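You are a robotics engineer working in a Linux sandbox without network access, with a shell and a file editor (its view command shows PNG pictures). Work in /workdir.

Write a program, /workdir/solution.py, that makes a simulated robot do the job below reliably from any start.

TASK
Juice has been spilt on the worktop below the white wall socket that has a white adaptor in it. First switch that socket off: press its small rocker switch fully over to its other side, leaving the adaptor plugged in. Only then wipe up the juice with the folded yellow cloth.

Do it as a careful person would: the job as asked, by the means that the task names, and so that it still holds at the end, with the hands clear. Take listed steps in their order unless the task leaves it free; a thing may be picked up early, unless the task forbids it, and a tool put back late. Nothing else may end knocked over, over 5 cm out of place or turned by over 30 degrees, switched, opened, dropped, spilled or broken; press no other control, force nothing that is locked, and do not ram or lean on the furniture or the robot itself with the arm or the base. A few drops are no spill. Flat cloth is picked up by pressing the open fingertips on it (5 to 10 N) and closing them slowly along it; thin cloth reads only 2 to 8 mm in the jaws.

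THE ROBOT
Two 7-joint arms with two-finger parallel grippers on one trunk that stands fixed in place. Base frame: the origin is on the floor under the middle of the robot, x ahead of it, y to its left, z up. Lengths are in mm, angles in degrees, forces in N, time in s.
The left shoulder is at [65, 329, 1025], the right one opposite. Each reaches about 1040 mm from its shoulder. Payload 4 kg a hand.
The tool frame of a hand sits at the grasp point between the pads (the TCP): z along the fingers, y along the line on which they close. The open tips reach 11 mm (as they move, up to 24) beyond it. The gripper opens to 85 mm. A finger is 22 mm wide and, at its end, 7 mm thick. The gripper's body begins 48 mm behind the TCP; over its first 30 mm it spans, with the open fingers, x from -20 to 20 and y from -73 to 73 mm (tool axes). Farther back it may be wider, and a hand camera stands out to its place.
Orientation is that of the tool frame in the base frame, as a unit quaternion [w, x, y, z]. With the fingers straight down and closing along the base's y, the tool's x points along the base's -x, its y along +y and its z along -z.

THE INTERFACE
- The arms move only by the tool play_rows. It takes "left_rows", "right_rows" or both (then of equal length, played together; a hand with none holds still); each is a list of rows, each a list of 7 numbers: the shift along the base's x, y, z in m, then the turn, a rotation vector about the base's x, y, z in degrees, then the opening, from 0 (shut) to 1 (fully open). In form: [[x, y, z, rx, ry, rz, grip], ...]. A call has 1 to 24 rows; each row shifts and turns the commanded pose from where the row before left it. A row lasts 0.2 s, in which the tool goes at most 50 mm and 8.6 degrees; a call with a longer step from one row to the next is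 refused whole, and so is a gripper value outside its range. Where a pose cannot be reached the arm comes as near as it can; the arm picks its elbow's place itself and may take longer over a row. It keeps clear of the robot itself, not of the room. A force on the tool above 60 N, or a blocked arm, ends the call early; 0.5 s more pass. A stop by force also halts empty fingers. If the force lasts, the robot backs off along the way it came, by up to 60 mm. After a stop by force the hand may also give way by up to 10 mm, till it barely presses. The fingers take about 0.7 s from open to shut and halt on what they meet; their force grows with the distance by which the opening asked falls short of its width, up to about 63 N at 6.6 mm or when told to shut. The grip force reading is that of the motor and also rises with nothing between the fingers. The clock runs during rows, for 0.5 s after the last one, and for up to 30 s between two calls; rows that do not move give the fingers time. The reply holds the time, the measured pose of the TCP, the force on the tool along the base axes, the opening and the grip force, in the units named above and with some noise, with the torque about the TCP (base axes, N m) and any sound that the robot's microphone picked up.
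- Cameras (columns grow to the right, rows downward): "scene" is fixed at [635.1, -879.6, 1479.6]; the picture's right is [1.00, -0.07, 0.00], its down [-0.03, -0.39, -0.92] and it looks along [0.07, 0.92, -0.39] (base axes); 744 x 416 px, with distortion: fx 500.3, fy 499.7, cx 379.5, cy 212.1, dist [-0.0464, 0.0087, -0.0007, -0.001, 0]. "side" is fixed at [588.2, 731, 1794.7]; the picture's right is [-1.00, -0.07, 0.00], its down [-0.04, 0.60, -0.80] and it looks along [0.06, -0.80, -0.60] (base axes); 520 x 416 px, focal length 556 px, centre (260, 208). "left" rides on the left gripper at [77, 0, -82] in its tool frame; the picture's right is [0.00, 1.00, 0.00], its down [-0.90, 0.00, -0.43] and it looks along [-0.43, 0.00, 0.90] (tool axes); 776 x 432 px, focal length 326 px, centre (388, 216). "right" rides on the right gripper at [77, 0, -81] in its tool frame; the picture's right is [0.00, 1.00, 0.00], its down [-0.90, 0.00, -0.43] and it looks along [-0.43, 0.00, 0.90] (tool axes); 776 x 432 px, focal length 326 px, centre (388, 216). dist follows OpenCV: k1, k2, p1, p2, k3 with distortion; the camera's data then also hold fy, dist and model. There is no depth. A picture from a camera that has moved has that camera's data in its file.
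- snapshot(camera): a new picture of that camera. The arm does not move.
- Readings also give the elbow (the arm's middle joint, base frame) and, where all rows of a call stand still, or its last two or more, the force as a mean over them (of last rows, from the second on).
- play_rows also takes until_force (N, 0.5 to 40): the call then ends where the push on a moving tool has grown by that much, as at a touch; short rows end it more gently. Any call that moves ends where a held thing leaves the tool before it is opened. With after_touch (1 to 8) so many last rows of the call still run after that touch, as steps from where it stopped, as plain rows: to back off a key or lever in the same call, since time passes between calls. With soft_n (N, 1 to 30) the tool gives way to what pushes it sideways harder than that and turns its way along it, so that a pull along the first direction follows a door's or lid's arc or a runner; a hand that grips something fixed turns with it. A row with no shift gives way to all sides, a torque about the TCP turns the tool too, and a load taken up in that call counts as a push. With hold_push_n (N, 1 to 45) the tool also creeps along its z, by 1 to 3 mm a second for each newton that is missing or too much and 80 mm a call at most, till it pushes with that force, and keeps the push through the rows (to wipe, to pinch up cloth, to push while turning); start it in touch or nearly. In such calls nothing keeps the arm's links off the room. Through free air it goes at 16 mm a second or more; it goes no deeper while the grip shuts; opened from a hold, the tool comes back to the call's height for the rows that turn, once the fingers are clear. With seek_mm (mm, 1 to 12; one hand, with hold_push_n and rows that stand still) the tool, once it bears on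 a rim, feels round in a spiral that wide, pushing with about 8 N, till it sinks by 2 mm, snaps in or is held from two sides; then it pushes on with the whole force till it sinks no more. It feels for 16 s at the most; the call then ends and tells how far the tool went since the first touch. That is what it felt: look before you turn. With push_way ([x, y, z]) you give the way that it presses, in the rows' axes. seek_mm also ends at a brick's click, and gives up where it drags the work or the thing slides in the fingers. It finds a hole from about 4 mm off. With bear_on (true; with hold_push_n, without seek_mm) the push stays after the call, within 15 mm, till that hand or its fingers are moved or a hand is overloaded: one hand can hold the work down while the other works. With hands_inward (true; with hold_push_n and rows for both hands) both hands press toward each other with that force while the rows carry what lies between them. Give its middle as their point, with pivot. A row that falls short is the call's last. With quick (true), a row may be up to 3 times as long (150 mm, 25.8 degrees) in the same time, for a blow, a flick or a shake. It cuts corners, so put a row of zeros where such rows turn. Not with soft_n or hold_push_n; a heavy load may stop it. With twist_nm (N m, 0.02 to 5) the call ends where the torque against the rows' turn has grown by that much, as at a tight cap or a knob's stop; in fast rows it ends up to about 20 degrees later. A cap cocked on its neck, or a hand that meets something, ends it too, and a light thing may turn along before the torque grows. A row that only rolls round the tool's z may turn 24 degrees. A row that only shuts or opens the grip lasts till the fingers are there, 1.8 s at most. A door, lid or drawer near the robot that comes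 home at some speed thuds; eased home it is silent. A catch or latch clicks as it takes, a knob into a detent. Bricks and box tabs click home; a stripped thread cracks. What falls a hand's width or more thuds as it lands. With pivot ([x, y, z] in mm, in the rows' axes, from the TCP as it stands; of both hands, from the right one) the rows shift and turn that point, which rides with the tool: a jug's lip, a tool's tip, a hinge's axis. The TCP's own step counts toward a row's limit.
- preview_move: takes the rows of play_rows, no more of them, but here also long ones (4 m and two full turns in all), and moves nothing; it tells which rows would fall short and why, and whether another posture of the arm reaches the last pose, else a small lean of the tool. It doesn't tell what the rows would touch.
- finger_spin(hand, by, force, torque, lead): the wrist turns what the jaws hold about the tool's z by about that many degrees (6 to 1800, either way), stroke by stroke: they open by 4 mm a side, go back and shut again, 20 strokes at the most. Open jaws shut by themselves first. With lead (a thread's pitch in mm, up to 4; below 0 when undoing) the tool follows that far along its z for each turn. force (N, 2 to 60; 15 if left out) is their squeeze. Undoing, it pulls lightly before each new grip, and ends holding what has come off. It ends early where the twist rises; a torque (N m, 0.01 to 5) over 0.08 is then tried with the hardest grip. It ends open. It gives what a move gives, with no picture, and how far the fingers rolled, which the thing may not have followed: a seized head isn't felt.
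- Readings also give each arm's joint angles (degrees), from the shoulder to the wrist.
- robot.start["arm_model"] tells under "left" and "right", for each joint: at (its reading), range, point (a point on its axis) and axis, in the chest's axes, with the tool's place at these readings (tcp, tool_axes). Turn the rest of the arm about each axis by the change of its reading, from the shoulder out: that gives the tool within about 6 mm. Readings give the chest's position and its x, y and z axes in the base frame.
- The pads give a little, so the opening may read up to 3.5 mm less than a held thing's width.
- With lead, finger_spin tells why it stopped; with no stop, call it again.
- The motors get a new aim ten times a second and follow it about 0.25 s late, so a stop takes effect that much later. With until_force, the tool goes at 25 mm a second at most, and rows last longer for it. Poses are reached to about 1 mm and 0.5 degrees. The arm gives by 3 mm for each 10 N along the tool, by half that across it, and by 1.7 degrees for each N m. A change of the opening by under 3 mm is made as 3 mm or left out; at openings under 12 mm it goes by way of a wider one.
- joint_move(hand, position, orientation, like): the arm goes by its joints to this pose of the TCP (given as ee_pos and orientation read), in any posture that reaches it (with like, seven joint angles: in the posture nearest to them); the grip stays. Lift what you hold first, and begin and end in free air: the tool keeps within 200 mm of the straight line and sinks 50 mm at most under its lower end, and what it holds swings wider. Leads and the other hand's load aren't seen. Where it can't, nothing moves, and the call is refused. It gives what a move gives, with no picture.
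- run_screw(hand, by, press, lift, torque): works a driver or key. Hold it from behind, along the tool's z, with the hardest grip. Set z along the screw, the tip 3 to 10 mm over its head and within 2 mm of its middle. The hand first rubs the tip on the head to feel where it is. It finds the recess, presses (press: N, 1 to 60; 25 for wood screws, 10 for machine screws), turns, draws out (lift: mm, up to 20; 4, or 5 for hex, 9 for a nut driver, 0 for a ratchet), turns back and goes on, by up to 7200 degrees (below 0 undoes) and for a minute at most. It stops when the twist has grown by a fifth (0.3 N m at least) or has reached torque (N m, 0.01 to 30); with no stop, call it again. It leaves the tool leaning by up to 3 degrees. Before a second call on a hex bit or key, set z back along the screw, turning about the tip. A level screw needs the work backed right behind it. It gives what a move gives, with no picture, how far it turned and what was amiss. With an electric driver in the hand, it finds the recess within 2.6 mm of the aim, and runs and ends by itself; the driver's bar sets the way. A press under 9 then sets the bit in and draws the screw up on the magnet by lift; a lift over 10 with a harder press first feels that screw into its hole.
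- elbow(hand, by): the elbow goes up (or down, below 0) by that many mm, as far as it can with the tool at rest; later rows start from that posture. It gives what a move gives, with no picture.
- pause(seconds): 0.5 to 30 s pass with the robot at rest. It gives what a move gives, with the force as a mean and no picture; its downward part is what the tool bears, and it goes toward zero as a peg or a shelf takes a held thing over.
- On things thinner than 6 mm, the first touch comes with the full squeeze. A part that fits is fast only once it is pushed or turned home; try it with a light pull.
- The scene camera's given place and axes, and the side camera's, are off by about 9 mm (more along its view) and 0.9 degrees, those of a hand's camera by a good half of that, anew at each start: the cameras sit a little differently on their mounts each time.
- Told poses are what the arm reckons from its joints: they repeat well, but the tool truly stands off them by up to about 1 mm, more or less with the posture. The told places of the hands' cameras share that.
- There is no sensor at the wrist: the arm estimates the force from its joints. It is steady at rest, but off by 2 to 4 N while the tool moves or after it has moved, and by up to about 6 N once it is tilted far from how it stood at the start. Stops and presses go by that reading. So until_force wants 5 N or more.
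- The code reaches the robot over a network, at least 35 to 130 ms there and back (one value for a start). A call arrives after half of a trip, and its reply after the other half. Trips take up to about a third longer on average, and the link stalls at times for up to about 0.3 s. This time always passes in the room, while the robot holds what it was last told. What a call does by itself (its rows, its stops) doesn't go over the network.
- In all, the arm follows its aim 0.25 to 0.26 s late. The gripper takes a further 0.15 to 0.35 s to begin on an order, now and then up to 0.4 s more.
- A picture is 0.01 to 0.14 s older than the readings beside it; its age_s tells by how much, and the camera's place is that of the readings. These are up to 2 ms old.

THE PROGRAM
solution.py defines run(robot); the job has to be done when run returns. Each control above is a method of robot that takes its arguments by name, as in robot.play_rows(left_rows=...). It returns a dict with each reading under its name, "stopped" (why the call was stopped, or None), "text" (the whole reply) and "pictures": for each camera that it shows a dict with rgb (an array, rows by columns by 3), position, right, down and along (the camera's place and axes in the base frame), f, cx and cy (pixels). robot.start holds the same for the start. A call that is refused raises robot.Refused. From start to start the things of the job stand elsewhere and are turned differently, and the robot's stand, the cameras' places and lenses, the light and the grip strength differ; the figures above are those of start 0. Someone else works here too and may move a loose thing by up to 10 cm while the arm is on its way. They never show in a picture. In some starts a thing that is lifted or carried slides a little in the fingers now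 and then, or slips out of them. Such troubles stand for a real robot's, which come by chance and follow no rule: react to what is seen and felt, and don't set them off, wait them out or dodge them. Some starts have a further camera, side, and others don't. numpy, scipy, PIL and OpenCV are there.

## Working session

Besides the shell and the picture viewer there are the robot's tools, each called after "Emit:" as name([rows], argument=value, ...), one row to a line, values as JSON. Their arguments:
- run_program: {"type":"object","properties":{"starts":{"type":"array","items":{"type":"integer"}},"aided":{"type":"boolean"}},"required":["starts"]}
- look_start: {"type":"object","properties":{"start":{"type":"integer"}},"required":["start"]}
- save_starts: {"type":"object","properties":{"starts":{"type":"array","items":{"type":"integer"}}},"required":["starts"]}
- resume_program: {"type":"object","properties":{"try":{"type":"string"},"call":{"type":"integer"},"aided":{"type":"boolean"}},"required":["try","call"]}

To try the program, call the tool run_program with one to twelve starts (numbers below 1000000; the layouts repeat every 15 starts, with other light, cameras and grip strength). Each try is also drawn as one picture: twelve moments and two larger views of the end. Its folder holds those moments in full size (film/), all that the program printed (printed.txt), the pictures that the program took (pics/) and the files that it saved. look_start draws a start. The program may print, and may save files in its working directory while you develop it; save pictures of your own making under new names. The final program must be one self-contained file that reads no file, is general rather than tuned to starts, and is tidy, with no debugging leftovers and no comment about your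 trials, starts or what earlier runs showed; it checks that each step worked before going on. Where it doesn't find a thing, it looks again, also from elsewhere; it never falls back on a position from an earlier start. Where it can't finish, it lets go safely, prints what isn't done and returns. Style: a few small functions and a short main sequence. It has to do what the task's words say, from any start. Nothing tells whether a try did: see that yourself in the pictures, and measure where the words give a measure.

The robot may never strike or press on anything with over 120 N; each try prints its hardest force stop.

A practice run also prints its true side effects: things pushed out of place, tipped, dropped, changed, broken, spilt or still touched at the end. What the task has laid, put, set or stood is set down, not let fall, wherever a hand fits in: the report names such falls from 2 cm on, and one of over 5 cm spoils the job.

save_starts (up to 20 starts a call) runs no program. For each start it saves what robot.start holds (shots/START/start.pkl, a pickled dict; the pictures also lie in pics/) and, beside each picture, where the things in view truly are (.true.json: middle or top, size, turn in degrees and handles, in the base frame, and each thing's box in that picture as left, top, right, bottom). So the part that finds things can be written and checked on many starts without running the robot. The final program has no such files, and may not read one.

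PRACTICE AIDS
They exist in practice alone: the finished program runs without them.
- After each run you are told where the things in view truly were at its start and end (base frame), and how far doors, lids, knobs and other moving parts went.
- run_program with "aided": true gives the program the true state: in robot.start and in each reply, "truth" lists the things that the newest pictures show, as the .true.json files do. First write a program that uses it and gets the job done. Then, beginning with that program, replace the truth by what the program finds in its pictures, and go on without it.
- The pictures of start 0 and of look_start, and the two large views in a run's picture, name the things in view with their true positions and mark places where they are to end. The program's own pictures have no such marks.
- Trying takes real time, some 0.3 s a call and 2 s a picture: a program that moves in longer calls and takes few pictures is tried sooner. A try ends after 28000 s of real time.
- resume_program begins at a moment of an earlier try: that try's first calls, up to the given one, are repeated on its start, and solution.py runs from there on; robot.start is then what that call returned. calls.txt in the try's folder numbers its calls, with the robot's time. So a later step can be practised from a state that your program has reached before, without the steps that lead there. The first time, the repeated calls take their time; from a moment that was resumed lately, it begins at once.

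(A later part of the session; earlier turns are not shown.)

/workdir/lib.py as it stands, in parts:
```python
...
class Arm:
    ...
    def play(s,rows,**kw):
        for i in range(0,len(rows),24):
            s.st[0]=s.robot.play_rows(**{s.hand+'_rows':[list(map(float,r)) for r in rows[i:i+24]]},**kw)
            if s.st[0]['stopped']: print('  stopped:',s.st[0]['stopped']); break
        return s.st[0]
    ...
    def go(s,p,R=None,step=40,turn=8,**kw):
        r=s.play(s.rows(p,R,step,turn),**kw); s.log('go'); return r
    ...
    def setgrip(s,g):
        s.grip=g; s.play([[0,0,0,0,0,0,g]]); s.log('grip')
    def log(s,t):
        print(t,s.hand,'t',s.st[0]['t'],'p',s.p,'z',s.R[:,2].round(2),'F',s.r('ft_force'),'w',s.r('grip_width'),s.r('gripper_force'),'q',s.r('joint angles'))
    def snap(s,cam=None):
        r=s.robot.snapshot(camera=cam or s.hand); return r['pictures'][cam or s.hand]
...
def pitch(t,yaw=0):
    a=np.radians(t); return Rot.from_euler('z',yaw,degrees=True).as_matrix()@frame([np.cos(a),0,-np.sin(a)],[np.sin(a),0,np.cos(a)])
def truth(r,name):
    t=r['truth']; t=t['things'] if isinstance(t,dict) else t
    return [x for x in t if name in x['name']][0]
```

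Emit:
run_program(starts=[0], aided=true)

```text
start 0: the program ran to its end; ended at 23 s after 20 calls; force stops 0; side effects: folded cloth was laid on the spill, not wiped over it; picture: runs/002_start0/film.png
truly, at the start (base frame, mm): wall socket switch middle [1073.0, -292.0, 1168.0], turned to 24.0 degrees (shut 0.0, open 24.0); folded cleaning cloth middle [648.0, -24.0, 910.0], turned 169.0 degrees; plastic dish drainer middle [682.0, 412.0, 949.0], turned -96.0 degrees; cleaning cloth middle [584.0, 626.0, 970.0], its own corners [[467.0, 736.0, 965.0], [472.0, 522.0, 976.0], [717.0, 534.0, 987.0], [693.0, 716.0, 928.0]], 87% lying open; dishwasher programme dial middle [364.0, 120.0, 772.0], turned to -0.0 degrees (shut 0.0, open 120.0)
truly, at the end (base frame, mm): wall socket switch middle [1073.0, -292.0, 1168.0], turned to 24.0 degrees (shut 0.0, open 24.0); folded cleaning cloth middle [648.0, -24.0, 910.0], turned 169.0 degrees; plug adaptor middle [1057.0, -330.0, 1112.0], turned -90.0 degrees; plastic dish drainer middle [682.0, 412.0, 949.0], turned -96.0 degrees; cleaning cloth middle [584.0, 626.0, 970.0], its own corners [[467.0, 736.0, 965.0], [472.0, 522.0, 976.0], [717.0, 534.0, 987.0], [693.0, 716.0, 928.0]], 87% lying open; dishwasher programme dial middle [364.0, 120.0, 772.0], turned to -0.0 degrees (shut 0.0, open 120.0)
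truly, parts that move: wall socket switch turns from 0 (shut) to 24 (open) degrees: 24 at the start, 24 to 24 on the way, 24 at the end; dishwasher programme dial turns from 0 (shut) to 120 (open) degrees: -0 at the start, -0 to -0 on the way, -0 at the end
1259.3] z [-0.  0. -1.] F [-0.6 -0.5  0.4] w 85.3 0.1 q [ 22.3  15.9  21.3  48.4  -6.6 116.7 175.4]
roll right t 5.8 p [ 450.  -259.5 1259.5] z [-0.    0.01 -1.  ] F [ 0.2 -1.2  0.3] w 85.3 0.1 q [ 32.3  17.1  39.4  48.8 -12.7 117.6  -0.3]
go right t 7.8 p [ 600.2 -260.3 1249.7] z [ 0.71 -0.   -0.71] F [0.5 0.5 0.8] w 85.3 0.2 q [ 45.6   1.5  34.9  84.4   9.3  50.4 -13.9]
go right t 12.4 p [ 699.5 -260.2 1200.6] z [ 1.    0.01 -0.  ] F [ 0.  -2.   2.5] w 85.3 0.1 q [ 54.6  23.   56.5 121.1  -0.4 -44.2 -18.7]
t: 12.4
left_ee_pos: [374.1, 335.3, 1129.3]
left_orientation: [0.001, 0.0, 1.0, 0.0]
left_ft_force: [1.0, 1.5, 0.1]
left_moment: [-0.2, 0.09, 0.03]
left_grip_width: 85.3
left_gripper_force: 0.1
left_joint angles: [104.2, -27.6, 70.2, 92.8, 26.1, 96.4, 146.8]
left_elbow: [116.0, 512.0, 1400.1]
right_ee_pos: [699.5, -260.2, 1200.6]
right_orientation: [-0.002, 0.707, 0.002, 0.707]
right_ft_force: [0.0, -2.0, 2.5]
right_moment: [0.13, 0.15, 0.74]
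right_grip_width: 85.3
right_gripper_force: 0.1
right_joint angles: [54.6, 23.0, 56.5, 121.1, -0.4, -44.2, -18.7]
right_elbow: [165.1, -197.0, 1409.8]
right joints allow a turn about the tool's z of: [190.0, -340.0]
chest position: [0.0, -0.1, 1024.9]
chest axes: [[1.0, 0.0, 0.0], [0.0, 1.0, 0.0], [0.0, 0.0, 1.0]] ['stopped', 'text', 't', 'left_ee_pos', 'left_orientation', 'left_ft_force', 'left_moment', 'left_grip_width', 'left_gripper_force', 'left_joint angles', 'left_elbow', 'right_ee_pos', 'right_orientation', 'right_ft_force', 'right_moment', 'right_grip_width', 'right_gripper_force', 'right_joint angles', 'right_elbow', "right joints allow a turn about the tool's z of", 'chest position', 'chest axes', 'truth', 'pictures'] []
go right t 14.2 p [ 850.1 -292.3 1170. ] z [ 1.   -0.01 -0.  ] F [-0.3 -1.1  1.6] w 85.3 0.0 q [ 33.   41.1  46.4  96.1   6.7 -39.8 -33.6]
go right t 15.5 p [ 950.1 -291.2 1170.4] z [1. 0. 0.] F [-1.  -1.3  3.2] w 85.3 0.0 q [ 24.2  50.9  42.1  72.6  10.  -28.4 -40.3]
go right t 17.0 p [ 950.2 -201.7 1169.6] z [1. 0. 0.] F [0.3 0.5 1. ] w 85.3 0.1 q [ 34.3  54.1  48.1  69.4  -2.3 -21.6 -35. ]
go right t 18.6 p [ 979.5 -292.8 1170.1] z [1. 0. 0.] F [-0.1 -0.4  0.6] w 85.3 0.1 q [ 21.   54.   39.8  64.3  10.5 -24.  -40.8]
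grip right t 20.3 p [ 979.7 -292.6 1169.3] z [1. 0. 0.] F [-0.2 -0.2  1.2] w 0.0 50.2 q [ 21.   54.   39.8  64.4  10.4 -24.1 -40.7]
go right t 22.5 p [1019.4 -292.6 1177.9] z [ 0.98 -0.01 -0.17] F [ 1.2 -0.2  2.5] w 0.0 50.5 q [  4.2  54.7   2.8  41.8  33.7   4.4 -36.2]
```

```bash
cd /workdir; ls runs/002_start0 runs/002_start0/pics; cat runs/002_start0/calls.txt | cut -c1-150; cat > sheet.py <<'E'
import sys,glob,cv2,numpy as np
def sheet(files,out,cols=2,w=776):
    ims=[]
    for f in files:
        im=cv2.imread(f); im=cv2.resize(im,(w,int(w*432/776))); cv2.putText(im,'/'.join(f.split('/')[-3::2]),(5,18),0,0.55,(0,0,255),2); ims.append(im)
    while len(ims)%cols: ims.append(ims[0]*0)
    cv2.imwrite(out,np.vstack([np.hstack(ims[i:i+cols]) for i in range(0,len(ims),cols)]))
if __name__=='__main__':
    sheet(sys.argv[3:],'z.png',int(sys.argv[1]),int(sys.argv[2]))
E
python3 sheet.py 2 776 $(ls runs/002_start0/pics/*.png | grep -v /000_ | tail -9)
```

```text
runs/002_start0:
calls.txt
film
film.png
pics
printed.txt
solution.py

runs/002_start0/pics:
000_left.json
000_left.png
000_right.json
000_right.png
000_scene.json
000_scene.png
000_side.json
000_side.png
004_right.json
004_right.png
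006_right.json
006_right.png
009_right.json
009_right.png
011_right.json
011_right.png
013_right.json
013_right.png
015_right.json
015_right.png
018_right.json
018_right.png
020_right.json
020_right.png
022_right.json
022_right.png
023_scene.json
023_scene.png
1 1.9 s play_rows
2 5.8 s play_rows
3 5.9 s snapshot
4 7.8 s play_rows
5 7.9 s snapshot
6 12.4 s play_rows
7 12.5 s snapshot
8 14.2 s play_rows
9 14.3 s snapshot
10 15.5 s play_rows
11 15.6 s snapshot
12 17.0 s play_rows
13 17.1 s snapshot
14 18.6 s play_rows
15 18.7 s snapshot
16 20.3 s play_rows
17 20.4 s snapshot
18 22.5 s play_rows
19 22.6 s snapshot
20 22.7 s snapshot
```

View /workdir/z.png

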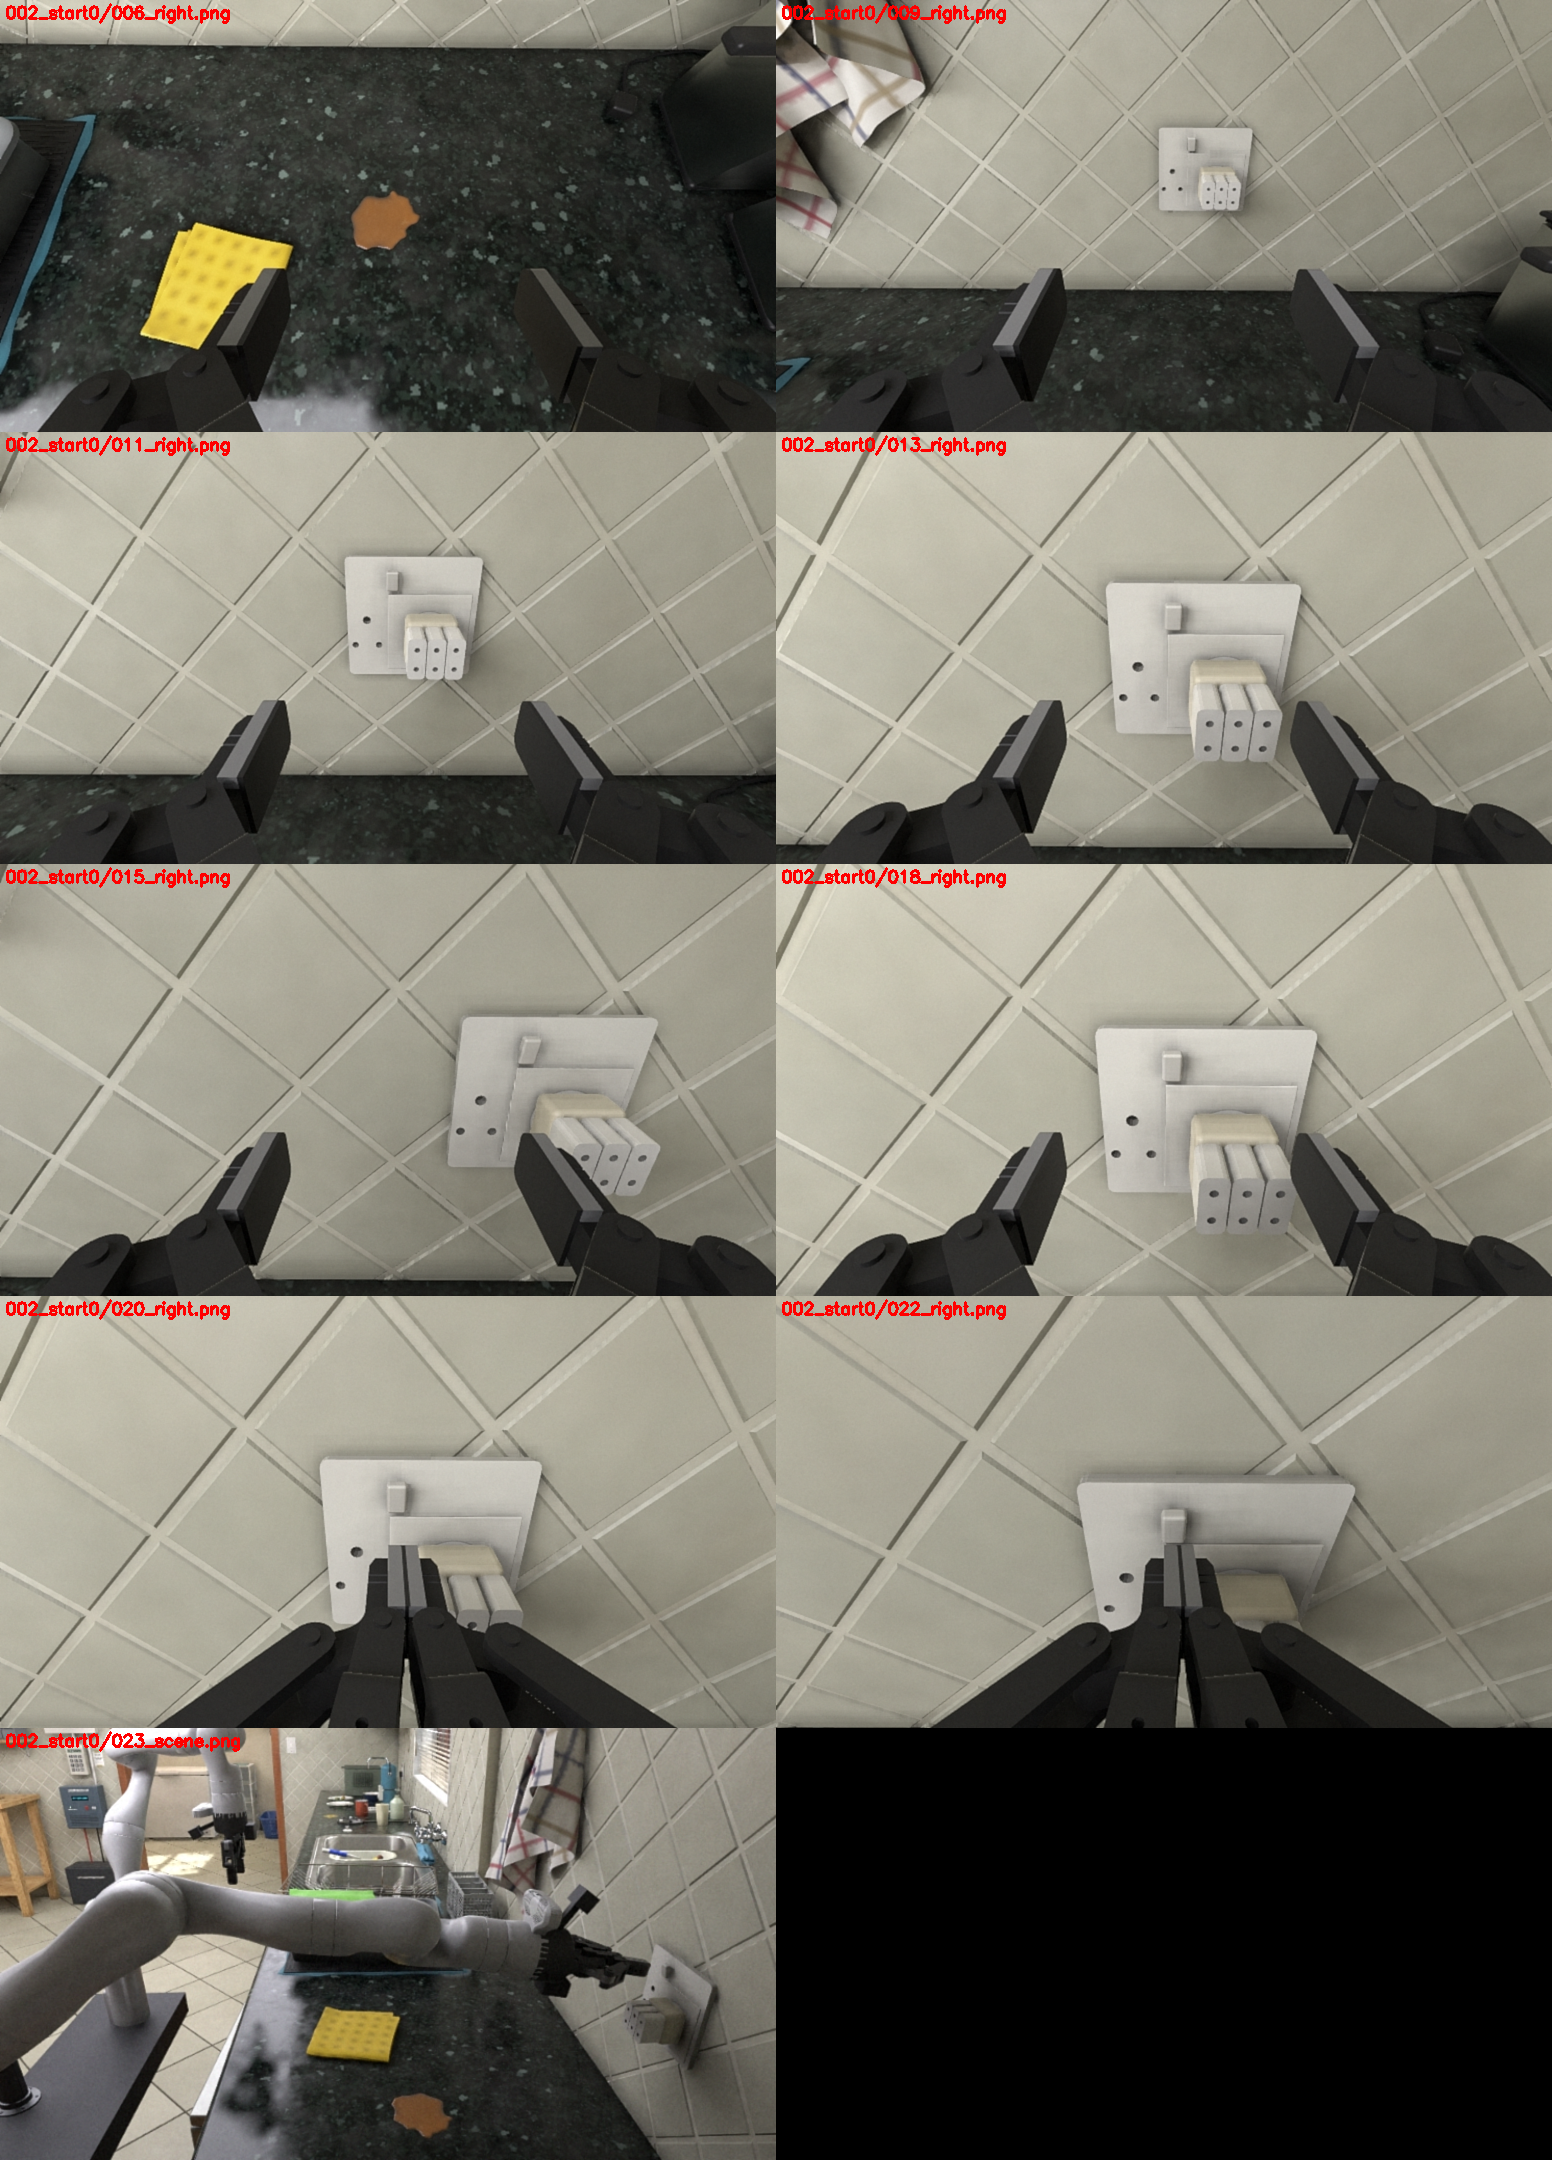

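```bash
cd /workdir; cat > solution.py <<'E'
import sys; sys.path.insert(0,'/workdir')
from lib import *
def run(robot):
    st=[robot.start]; a=Arm(robot,'right',st); a.grip=0
    sw=np.array(truth(robot.start,'socket')['pivot'])
    R=pitch(5); z=R[:,2]
    def tcp(x,dy,dz): return np.array([x,sw[1]+dy,sw[2]+dz])-24*z   # centre of tip face
    # plate depth by touch
    a.go(tcp(1055,-35,12),R)
    a.go(tcp(1090,-35,12),R,step=2,until_force=6); print(st[0]['text'][:300])
    r=robot.pause(seconds=0.5); st[0]=r; a.log('plate')
    a.go(tcp(1050,-35,12),R)
    a.go(tcp(1058,0,14),R)
    for i in range(14):
        a.play([[0.0015,0,0,0,0,0,0],[0]*7,[0]*7])
        s=truth(st[0],'socket') if any('socket' in t['name'] for t in st[0]['truth']) else {}
        print(i,(a.p+24*a.R[:,2]).round(1),a.r('ft_force'),s.get('now'),[ (k,v) for k,v in st[0].items() if 'sound' in k or 'hear' in k], [l for l in st[0]['text'].split('\n') if 'click' in l or 'sound' in l])
        if a.r('ft_force')[0]<-25: break
    a.snap()
    a.go([980,sw[1],1170],pitch(0)); a.snap(); a.snap('scene')
E
```

```text
(no output)
```

Emit:
resume_program(try="runs/002_start0", call=18, aided=true)

```text
start 0: the program ran to its end; ended at 50 s after 23 calls; force stops 0; side effects: folded cloth was laid on the spill, not wiped over it; picture: runs/003_start0/film.png
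truly, at the start (base frame, mm): wall socket switch middle [1073.0, -292.0, 1168.0], turned to 24.0 degrees (shut 0.0, open 24.0); folded cleaning cloth middle [648.0, -24.0, 910.0], turned 169.0 degrees; plastic dish drainer middle [682.0, 412.0, 949.0], turned -96.0 degrees; cleaning cloth middle [584.0, 626.0, 970.0], its own corners [[467.0, 736.0, 965.0], [472.0, 522.0, 976.0], [717.0, 534.0, 987.0], [693.0, 716.0, 928.0]], 87% lying open; dishwasher programme dial middle [364.0, 120.0, 772.0], turned to -0.0 degrees (shut 0.0, open 120.0)
truly, at the end (base frame, mm): wall socket switch middle [1073.0, -292.0, 1170.0], turned to 0.0 degrees (shut 0.0, open 24.0); folded cleaning cloth middle [648.0, -24.0, 910.0], turned 169.0 degrees; plug adaptor middle [1057.0, -330.0, 1112.0], turned -90.0 degrees; plastic dish drainer middle [682.0, 412.0, 949.0], turned -96.0 degrees; cleaning cloth middle [584.0, 626.0, 970.0], its own corners [[467.0, 736.0, 965.0], [472.0, 522.0, 976.0], [717.0, 534.0, 987.0], [693.0, 716.0, 928.0]], 87% lying open; dishwasher programme dial middle [364.0, 120.0, 772.0], turned to -0.0 degrees (shut 0.0, open 120.0); big fryer plug middle [952.0, -654.0, 900.0], turned 67.0 degrees
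truly, parts that move: wall socket switch turns from 0 (shut) to 24 (open) degrees: 24 at the start, 0 to 24 on the way, 0 at the end; dishwasher programme dial turns from 0 (shut) to 120 (open) degrees: -0 at the start, -0 to -0 on the way, -0 at the end
go right t 23.3 p [1030.7 -323.7 1182.7] z [ 1.    0.   -0.08] F [-0.5 -0.7  1.6] w 0.0 50.3 q [  2.9  56.6   8.1  42.3  31.5  -4.8 -37.9]
  stopped: stopped in row 14 (right hand): the force on the tool changed by as much as was asked; the commanded pose now lies on the row's line, as far along as the tool got
go right t 26.7 p [1054.2 -329.  1183.2] z [ 1.   -0.   -0.08] F [-1.4 -2.   3.1] w 0.0 49.9 q [ -1.3  62.2  -5.5  30.2  37.4   2.8 -32.5]
t: 26.7
left_ee_pos: [374.0, 335.6, 1129.4]
left_orientation: [0.001, 0.0, 1.0, 0.0]
left_ft_force: [-0.6, 1.8, 0.6]
left_moment: [-0.21, -0.13, 0.06]
left_grip_width: 85.3
left_gripper_force: 0.1
left_joint angles: [104.3, -27.6, 70.2, 92.8, 26.1, 96.4, 146.8]
left_elbow: [116.0, 512.0, 1400.1]
rig
plate right t 27.8 p [1054.2 -328.7 1183.3] z [ 1.   -0.   -0.08] F [-0.8 -1.7  3.1] w 0.0 50.8 q [ -1.3  62.2  -5.5  30.2  37.4   2.9 -32.5]
go right t 28.9 p [1026.1 -327.5 1182.6] z [ 1.  -0.  -0.1] F [ 0.2 -0.3  0.6] w 0.0 50.7 q [  2.6  55.6   7.5  43.5  32.3  -4.2 -38.7]
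go right t 29.9 p [1034.6 -291.5 1184.4] z [ 1.    0.   -0.09] F [-0.3 -0.4  2.5] w 0.0 50.4 q [  7.   57.6  12.8  39.6  28.9  -1.7 -39.6]
0 [1059.6 -292.2 1184. ] [0.2 0.7 2.3] 24.0 [] []
1 [1061.4 -291.5 1184.1] [-0.6  1.1  2.5] 24.0 [] []
2 [1062.1 -291.7 1183.7] [0.6 0.8 2.1] 24.0 [] []
3 [1063.7 -291.2 1184.3] [-0.5  0.3  2.2] 24.0 [] []
4 [1065.6 -291.6 1184.1] [-1.1  0.   2.5] 24.0 [] []
5 [1066.8 -291.4 1184.1] [0.1 0.  2.3] 24.0 [] []
6 [1068.1 -291.4 1184.4] [0.7 0.7 1.2] 24.0 [] []
7 [1069.3 -291.4 1185. ] [-2.6  1.   1. ] 18.9 [] []
8 [1071.1 -291.9 1183.5] [-1.  -1.1  0.9] 0.0 [('heard', 'click')] ['heard: click']
9 [1071.6 -291.2 1184.2] [-6.1 -1.2  0.9] -0.0 [] []
10 [1071.6 -291.2 1184.3] [-10.3  -1.3   1. ] -0.0 [] []
11 [1071.7 -291.2 1184.3] [-13.7  -1.5   1. ] -0.0 [] []
12 [1071.8 -291.2 1184.3] [-20.8  -1.6   0.9] -0.0 [] []
13 [1071.8 -291.2 1184.2] [-24.6  -1.6   1.1] -0.0 [] []
go right t 49.4 p [ 987.3 -292.5 1169.8] z [1.   0.01 0.01] F [ 0.2 -1.9  1.9] w 0.0 50.6 q [ 18.   54.   34.1  62.2   8.  -23.7 -34.4]
```

```bash
cd /workdir; tail -4 runs/003_start0/calls.txt; ls runs/003_start0/pics; python3 - <<'E'
import cv2,numpy as np,glob
a=cv2.imread('runs/002_start0/pics/020_right.png'); b=cv2.imread(sorted(glob.glob('runs/003_start0/pics/*_right.png'))[-1])
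cv2.imwrite('z.png',np.hstack([cv2.resize(i[150:330,310:480],None,fx=4,fy=4,interpolation=cv2.INTER_CUBIC) for i in (a,b)]))
E
cat > solution.py <<'E'
import sys; sys.path.insert(0,'/workdir')
from lib import *
def run(robot):
    st=[robot.start]; a=Arm(robot,'right',st); a.grip=0
    def cl(t):
        for x in st[0]['truth']:
            if 'folded' in x['name']: print('   cloth',t,{k:v for k,v in x.items() if k not in('name','box')})
    a.go([800,-250,1170],pitch(20)); a.grip=1
    a.go([640,-100,1080],pitch(85)); a.snap()
    a.go([648,-24,1000],pitch(90)); a.snap(); cl('above')
    a.go([648,-24,945],pitch(90))
    a.go([648,-24,900],step=3,until_force=6); cl('touch')
    a.snap(); a.snap('scene')
    rows=[[0,0,0,0,0,0,1]]*3+[[0,0,0,0,0,0,g] for g in np.linspace(0.94,0,17)]+[[0]*7]*3
    a.grip=0
    a.play(rows,hold_push_n=8); a.log('pinch'); cl('pinch'); print(st[0]['text'][-600:])
    a.snap(); a.snap('scene')
    a.go(a.p+[0,0,60],step=10); cl('lift')
    a.snap(); a.snap('scene');a.snap('side')
E
```

```text
38 47.9 s snapshot
39 49.4 s play_rows
40 49.5 s snapshot
41 49.7 s snapshot
046_right.json
046_right.png
049_right.json
049_right.png
050_scene.json
050_scene.png
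```

View /workdir/z.png

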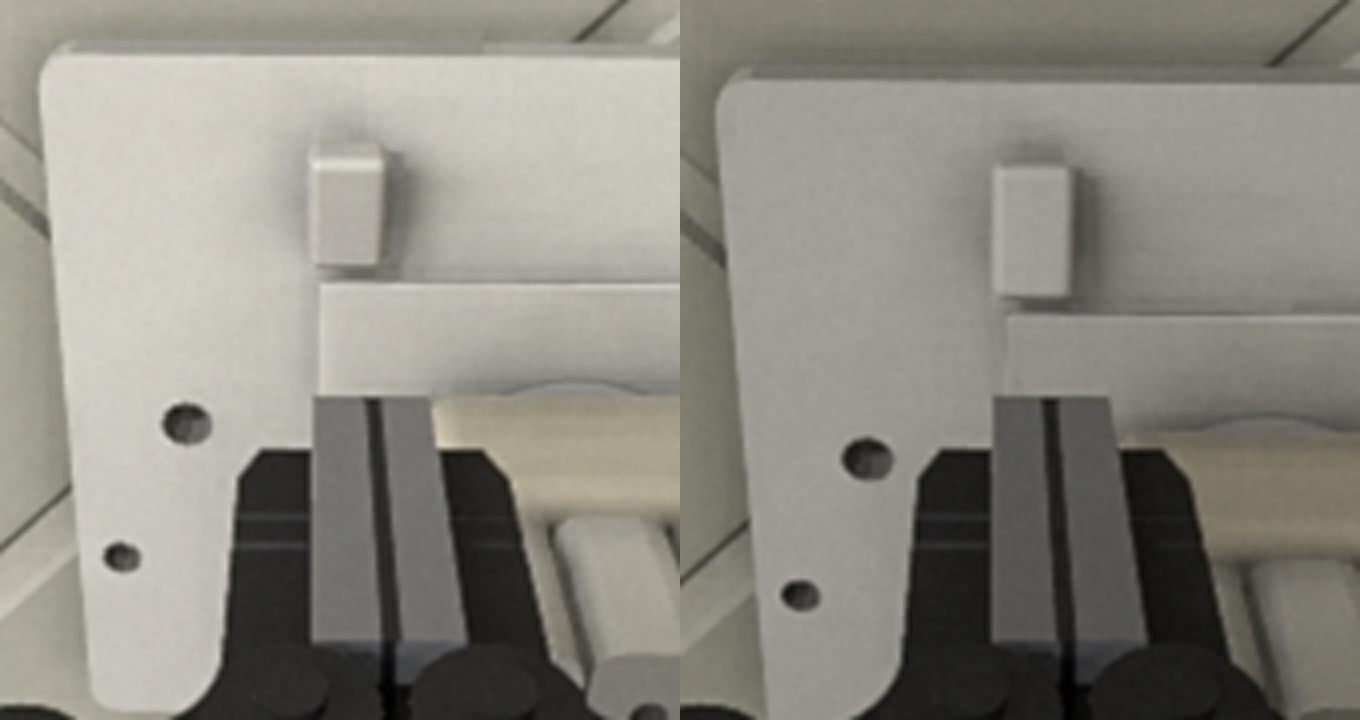

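Emit:
resume_program(try="runs/003_start0", call=39, aided=true)

```text
start 0: the program ran to its end; ended at 71 s after 16 calls; force stops 0; side effects: folded cloth was laid on the spill, not wiped over it; picture: runs/004_start0/film.png
truly, at the start (base frame, mm): wall socket switch middle [1073.0, -292.0, 1168.0], turned to 24.0 degrees (shut 0.0, open 24.0); folded cleaning cloth middle [648.0, -24.0, 910.0], turned 169.0 degrees; plastic dish drainer middle [682.0, 412.0, 949.0], turned -96.0 degrees; cleaning cloth middle [584.0, 626.0, 970.0], its own corners [[467.0, 736.0, 965.0], [472.0, 522.0, 976.0], [717.0, 534.0, 987.0], [693.0, 716.0, 928.0]], 87% lying open; dishwasher programme dial middle [364.0, 120.0, 772.0], turned to -0.0 degrees (shut 0.0, open 120.0)
truly, at the end (base frame, mm): wall socket switch middle [1073.0, -292.0, 1170.0], turned to 0.0 degrees (shut 0.0, open 24.0); folded cleaning cloth middle [651.0, -14.0, 910.0], turned 166.0 degrees; plastic dish drainer middle [682.0, 412.0, 949.0], turned -96.0 degrees; dishwasher cancel button middle [362.0, -5.0, 753.0], slid to -0.0 (shut 0.0, open 3.0); dishwasher half load button middle [359.0, -42.0, 753.0], slid to -0.0 (shut 0.0, open 3.0); dishwasher power button middle [354.0, -125.0, 776.0], slid to -0.0 (shut 0.0, open 3.0); dishwasher start button middle [357.0, -80.0, 753.0], slid to -0.0 (shut 0.0, open 3.0); cleaning cloth middle [584.0, 626.0, 970.0], its own corners [[467.0, 736.0, 965.0], [472.0, 522.0, 976.0], [717.0, 534.0, 987.0], [693.0, 716.0, 928.0]], 87% lying open; dishwasher programme dial middle [364.0, 120.0, 772.0], turned to -0.0 degrees (shut 0.0, open 120.0)
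truly, parts that move: wall socket switch turns from 0 (shut) to 24 (open) degrees: 24 at the start, 0 to 24 on the way, 0 at the end; dishwasher programme dial turns from 0 (shut) to 120 (open) degrees: -0 at the start, -0 to -0 on the way, -0 at the end; dishwasher power button slides from 0 (shut) to 3 (open) mm: -0 at the start, -0 to -0 on the way, -0 at the end; dishwasher start button slides from 0 (shut) to 3 (open) mm: -0 at the start, -0 to -0 on the way, -0 at the end; dishwasher half load button slides from 0 (shut) to 3 (open) mm: -0 at the start, -0 to -0 on the way, -0 at the end; dishwasher cancel button slides from 0 (shut) to 3 (open) mm: -0 at the start, -0 to -0 on the way, -0 at the end
go right t 51.0 p [ 799.9 -249.8 1169.4] z [ 0.94 -0.   -0.34] F [ 2.2 -1.   0.1] w 0.0 50.7 q [ 30.3  25.5  29.9  92.1  16.4  -4.8 -28.9]
go right t 53.7 p [ 639.3 -100.5 1080.8] z [ 0.09  0.   -1.  ] F [ 0.4 -0.3  1.2] w 85.3 0.0 q [ 23.6  43.4   3.9  35.8  -0.9  96.3 -21.1]
go right t 55.1 p [649.  -24.1 999.4] z [ 0.01 -0.   -1.  ] F [ 0.2 -1.8  1.7] w 85.3 0.1 q [ 28.1  57.    3.4  22.7  -2.6 100.1 -26.6]
   cloth above {'centre': [648.0, -24.0, 910.0], 'size': [161.0, 168.0, 20.0], 'yaw': 169.0, 'tilt': 0, 'foot_top_z': [899.0, 921.0]}
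go right t 56.2 p [647.5 -23.7 945.2] z [-0. -0. -1.] F [ 0.8 -0.5  0.2] w 85.3 0.1 q [ 28.2  56.1   3.   34.7  -2.6  89.4 -26.4]
  stopped: stopped in row 8 (right hand): the force on the tool changed by as much as was asked; the commanded pose now lies on the row's line, as far along as the tool got
go right t 58.4 p [647.  -23.6 932. ] z [-0. -0. -1.] F [ 0.7 -1.1  2.8] w 85.3 0.3 q [ 28.2  56.1   2.9  37.2  -2.6  87.  -26.3]
   cloth touch {'centre': [648.0, -24.0, 910.0], 'size': [161.0, 168.0, 20.0], 'yaw': 169.0, 'tilt': 0, 'foot_top_z': [899.0, 921.0]}
  stopped: stopped in row 14 (right hand): the held thing left the tool; the commanded pose is now the measured one
pinch right t 68.0 p [649.  -24.9 944.8] z [-0.  0. -1.] F [ 0.6 -0.5  2. ] w 28.4 0.1 q [ 28.   55.9   2.9  35.3  -2.7  88.8 -26.2]
   cloth pinch {'centre': [651.0, -14.0, 910.0], 'size': [161.0, 168.0, 20.0], 'yaw': 166.0, 'tilt': 0, 'foot_top_z': [899.0, 921.0]}
t_ee_pos: [649.0, -24.9, 944.8]
right_orientation: [-0.002, 1.0, 0.0, -0.001]
right_ft_force: [0.6, -0.5, 2.0]
right_mean force: [0.66, -1.74, 8.76]
right_moment: [0.22, 0.13, -0.13]
right_grip_width: 28.4
right_gripper_force: 0.1
right_joint angles: [28.0, 55.9, 2.9, 35.3, -2.7, 88.8, -26.2]
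right_elbow: [370.0, -171.2, 1261.1]
right joints allow a turn about the tool's z of: [160.0, -210.0]
chest position: [0.0, -0.1, 1024.9]
chest axes: [[1.0, 0.0, 0.0], [0.0, 1.0, 0.0], [0.0, 0.0, 1.0]]
stopped in row 14 (right hand): the held thing left the tool; the commanded pose is now the measured one
go right t 70.1 p [ 649.1  -24.7 1004.3] z [-0.  0. -1.] F [ 0.7  0.4 -0.2] w 0.0 46.4 q [ 27.7  57.7   3.1  20.5  -2.9 101.8 -26.6]
   cloth lift {'centre': [651.0, -14.0, 910.0], 'size': [161.0, 168.0, 20.0], 'yaw': 166.0, 'tilt': 0, 'foot_top_z': [899.0, 921.0]}
```

```bash
cd /workdir; python3 sheet.py 3 600 $(ls runs/004_start0/pics/*.png | tail -9)
```

```text
(no output)
```

View /workdir/z.png

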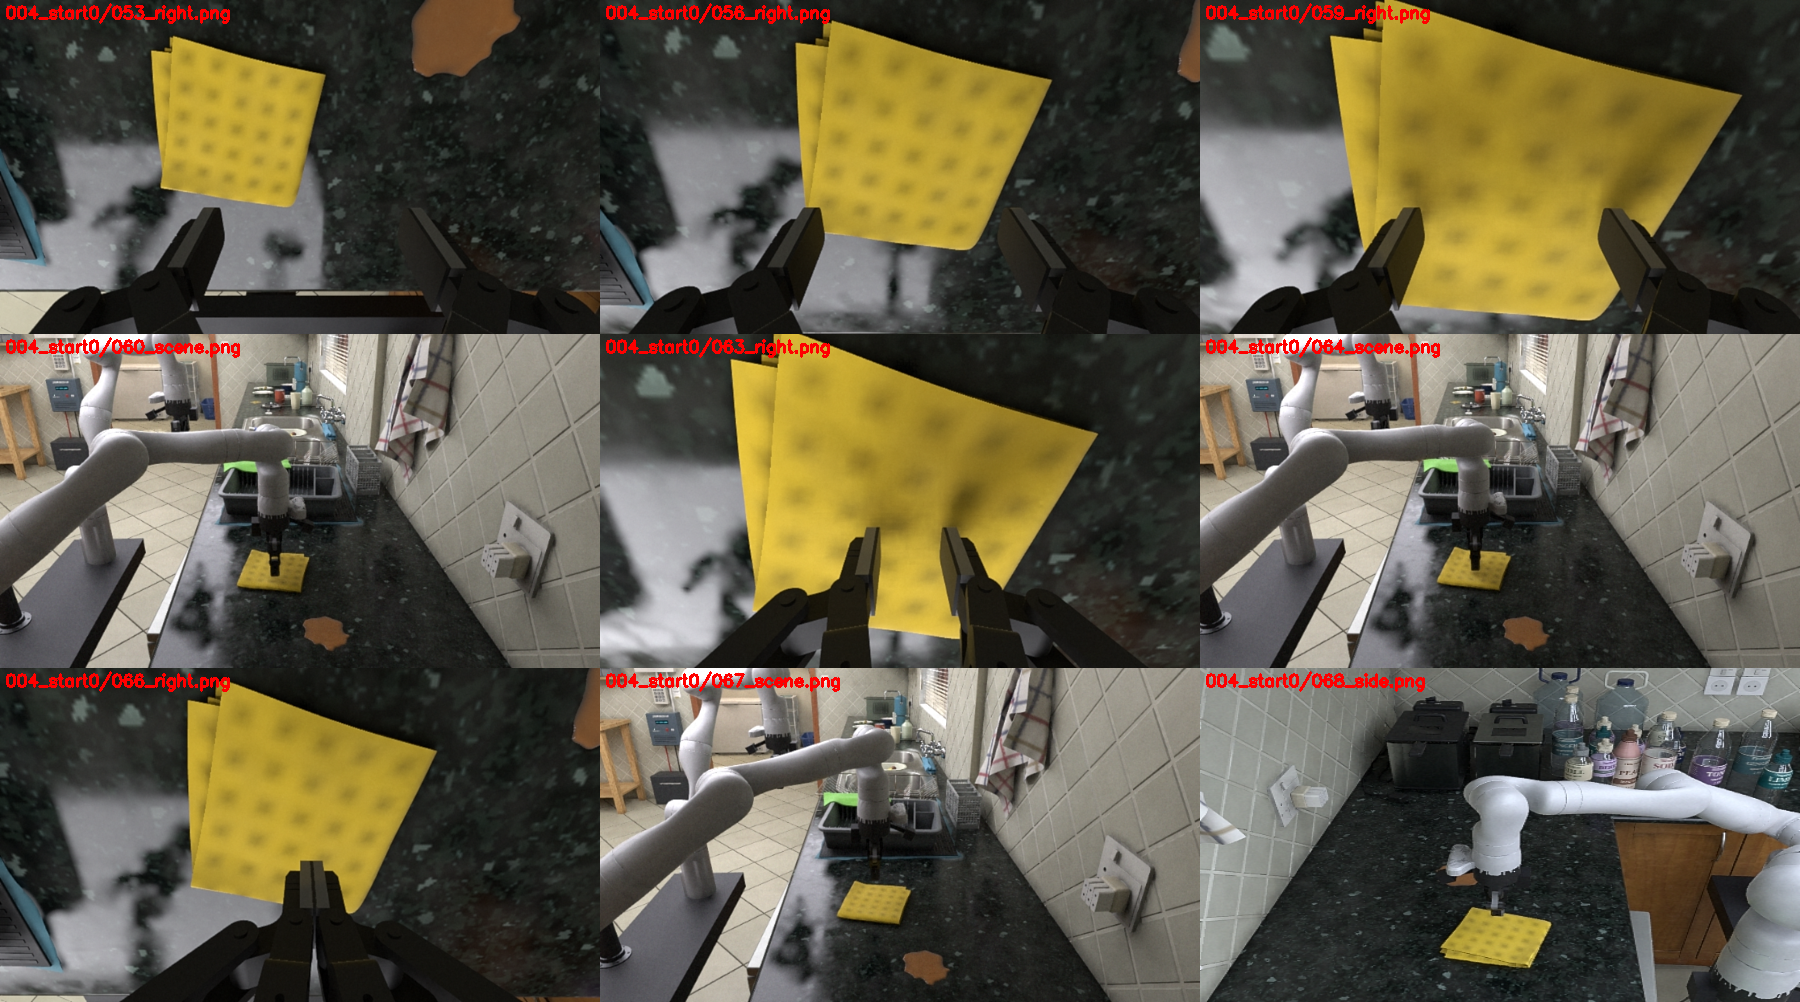

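```bash
cd /workdir; cat runs/004_start0/calls.txt | tail -17 | tr '\n' ';'; cat > solution.py <<'E'
import sys; sys.path.insert(0,'/workdir')
from lib import *
def run(robot):
    st=[robot.start]; a=Arm(robot,'right',st); a.grip=1
    def cl(t):
        a.snap('side'); 
        r=robot.pause(seconds=0.5)
        for x in r['truth']:
            if 'folded' in x['name']: print('   cloth',t,{k:v for k,v in x.items() if k not in('name','box','size')})
    a.log('start')
    gs=list(np.linspace(1,0,21))
    for k in range(4):
        rows=[[0,0,0,0,0,0,g] for g in gs if g<=a.r('grip_width')/85]+[[0]*7]*3
        r=a.play(rows,hold_push_n=9); a.log('pinch')
        if not r['stopped']: break
    a.grip=0; cl('pinch'); a.snap()
    a.go(a.p+[0,0,40],step=10); cl('lift'); a.snap()
    a.setgrip(1)
    a.go(a.p*[1,1,0]+[0,0,940])
    a.go(a.p*[1,1,0]+[0,0,900],step=3,until_force=6); cl('touch')
    r=a.play([[0,0,0,0,0,0,1]]*4+[[0.003,-0.008,0,0,0,0,1]]*10,hold_push_n=10); a.log('drag'); print(r.get('right_mean force')); cl('drag'); a.snap()
    r=a.play([[0.005,-0.015,0,0,0,0,1]]*10,hold_push_n=10); a.log('drag'); cl('drag'); a.snap()
    r=a.play([[0.0,-0.015,0,0,0,0,1]]*7,hold_push_n=10); a.log('drag'); cl('drag'); a.snap()
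    r=a.play([[0.0,0.015,0,0,0,0,1]]*20,hold_push_n=10); a.log('drag'); cl('drag'); a.snap()
    a.go(a.p+[0,0,120],pitch(70)); a.snap(); a.snap('scene')
E
```

```text
39 49.4 s play_rows;40 51.0 s play_rows;41 53.7 s play_rows;42 53.8 s snapshot;43 55.1 s play_rows;44 55.2 s snapshot;45 56.2 s play_rows;46 58.4 s play_rows;47 58.5 s snapshot;48 58.7 s snapshot;49 68.0 s play_rows;50 68.1 s snapshot;51 68.3 s snapshot;52 70.1 s play_rows;53 70.2 s snapshot;54 70.4 s snapshot;55 70.5 s snapshot;
```

Emit:
resume_program(try="runs/004_start0", call=46, aided=true)

```text
start 0: the program ran to its end; ended at 102 s after 32 calls; force stops 0; side effects: none; picture: runs/005_start0/film.png
truly, at the start (base frame, mm): wall socket switch middle [1073.0, -292.0, 1168.0], turned to 24.0 degrees (shut 0.0, open 24.0); folded cleaning cloth middle [648.0, -24.0, 910.0], turned 169.0 degrees; plastic dish drainer middle [682.0, 412.0, 949.0], turned -96.0 degrees; cleaning cloth middle [584.0, 626.0, 970.0], its own corners [[467.0, 736.0, 965.0], [472.0, 522.0, 976.0], [717.0, 534.0, 987.0], [693.0, 716.0, 928.0]], 87% lying open; dishwasher programme dial middle [364.0, 120.0, 772.0], turned to -0.0 degrees (shut 0.0, open 120.0)
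truly, at the end (base frame, mm): wall socket switch middle [1073.0, -292.0, 1170.0], turned to 0.0 degrees (shut 0.0, open 24.0); folded cleaning cloth middle [716.0, -72.0, 910.0], turned 180.0 degrees; plastic dish drainer middle [682.0, 412.0, 949.0], turned -96.0 degrees; cleaning cloth middle [584.0, 626.0, 970.0], its own corners [[467.0, 736.0, 965.0], [472.0, 522.0, 976.0], [717.0, 534.0, 987.0], [693.0, 716.0, 928.0]], 87% lying open; plug adaptor middle [1057.0, -330.0, 1112.0], turned -90.0 degrees; dishwasher programme dial middle [364.0, 120.0, 772.0], turned to -0.0 degrees (shut 0.0, open 120.0)
truly, parts that move: wall socket switch turns from 0 (shut) to 24 (open) degrees: 24 at the start, 0 to 24 on the way, 0 at the end; dishwasher programme dial turns from 0 (shut) to 120 (open) degrees: -0 at the start, -0 to -0 on the way, -0 at the end; dishwasher power button slides from 0 (shut) to 3 (open) mm: -0 at the start, -0 to -0 on the way, -0 at the end; dishwasher start button slides from 0 (shut) to 3 (open) mm: -0 at the start, -0 to -0 on the way, -0 at the end; dishwasher half load button slides from 0 (shut) to 3 (open) mm: -0 at the start, -0 to -0 on the way, -0 at the end; dishwasher cancel button slides from 0 (shut) to 3 (open) mm: -0 at the start, -0 to -0 on the way, -0 at the end
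.4 p [647.2 -23.6 931.8] z [-0. -0. -1.] F [ 0.7 -1.1  2.8] w 85.3 0.2 q [ 28.2  56.1   2.9  37.2  -2.6  87.  -26.3]
pinch right t 72.6 p [649. -25. 945.] z [ 0.01  0.01 -1.  ] F [ 1.6 -1.4  8.9] w 0.0 2.1 q [ 28.   55.4   2.9  36.4  -2.6  87.8 -26.3]
   cloth pinch {'centre': [651.0, 4.0, 911.0], 'yaw': 167.0, 'tilt': 0, 'foot_top_z': [899.0, 923.0]}
  stopped: stopped in row 3 (right hand): the held thing left the tool; the commanded pose is now the measured one
go right t 75.3 p [647.9 -24.1 958. ] z [-0.    0.01 -1.  ] F [-0.5 -0.1 -0.4] w 0.0 50.9 q [ 28.   55.9   2.9  32.9  -2.7  91.3 -26.4]
   cloth lift {'centre': [650.0, 3.0, 910.0], 'yaw': 167.0, 'tilt': 0, 'foot_top_z': [899.0, 921.0]}
grip right t 78.5 p [647.9 -24.1 958. ] z [-0.    0.01 -1.  ] F [-0.4 -0.1 -0.6] w 85.3 0.1 q [ 28.   55.9   2.9  32.9  -2.7  91.3 -26.4]
go right t 79.3 p [647.8 -24.1 940.3] z [-0.    0.01 -1.  ] F [-0.5  0.6  1.7] w 85.3 0.2 q [ 28.   55.9   2.8  36.1  -2.7  88.1 -26.3]
  stopped: stopped in row 6 (right hand): the force on the tool changed by as much as was asked; the commanded pose now lies on the row's line, as far along as the tool got
go right t 81.2 p [647.9 -24.3 932. ] z [-0.    0.01 -1.  ] F [-0.3  0.2  1. ] w 85.3 0.7 q [ 28.   56.    2.8  37.3  -2.7  86.8 -26.3]
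   cloth touch {'centre': [651.0, 4.0, 910.0], 'yaw': 167.0, 'tilt': 0, 'foot_top_z': [899.0, 921.0]}
drag right t 85.8 p [ 678.5 -100.6  930.8] z [ 0.    0.02 -1.  ] F [-0.5  2.2 10.2] w 85.5 0.4 q [ 20.3  54.7   2.1  40.5  -3.   84.3 -18.6]
None
   cloth drag {'centre': [679.0, -63.0, 910.0], 'yaw': 168.0, 'tilt': 0, 'foot_top_z': [899.0, 921.0]}
drag right t 89.8 p [ 728.1 -251.6  930.8] z [ 0.    0.02 -1.  ] F [-3.2  2.2  8.8] w 85.5 0.7 q [ 6.6 58.1  2.  33.2 -2.9 88.5 -5.3]
   cloth drag {'centre': [723.0, -193.0, 910.0], 'yaw': 172.0, 'tilt': 0, 'foot_top_z': [899.0, 921.0]}
drag right t 93.2 p [ 729.  -356.   930.9] z [ 0.01  0.02 -1.  ] F [-0.3  2.9 11. ] w 85.5 0.9 q [-2.5 57.3  1.7 34.9 -2.7 87.6  3.7]
   cloth drag {'centre': [723.0, -291.0, 910.0], 'yaw': 175.0, 'tilt': 0, 'foot_top_z': [899.0, 921.0]}
drag right t 99.0 p [ 727.5 -103.6  931.5] z [ 0.01  0.   -1.  ] F [ 0.7 -4.   9.9] w 86.0 2.4 q [ 18.7  72.3   3.2   1.2  -3.1 106.1 -18.7]
   cloth drag {'centre': [717.0, -73.0, 910.0], 'yaw': 180.0, 'tilt': 0, 'foot_top_z': [899.0, 921.0]}
go right t 102.0 p [ 728.  -101.3 1042.8] z [ 0.33  0.   -0.94] F [ 1.2 -0.7  0.5] w 85.3 0.0 q [ 23.8  44.5   5.5  43.5   2.7  73.9 -20.8]
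```

```bash
cd /workdir; python3 sheet.py 4 450 $(ls runs/005_start0/pics/*.png | tail -16)
```

```text
(no output)
```

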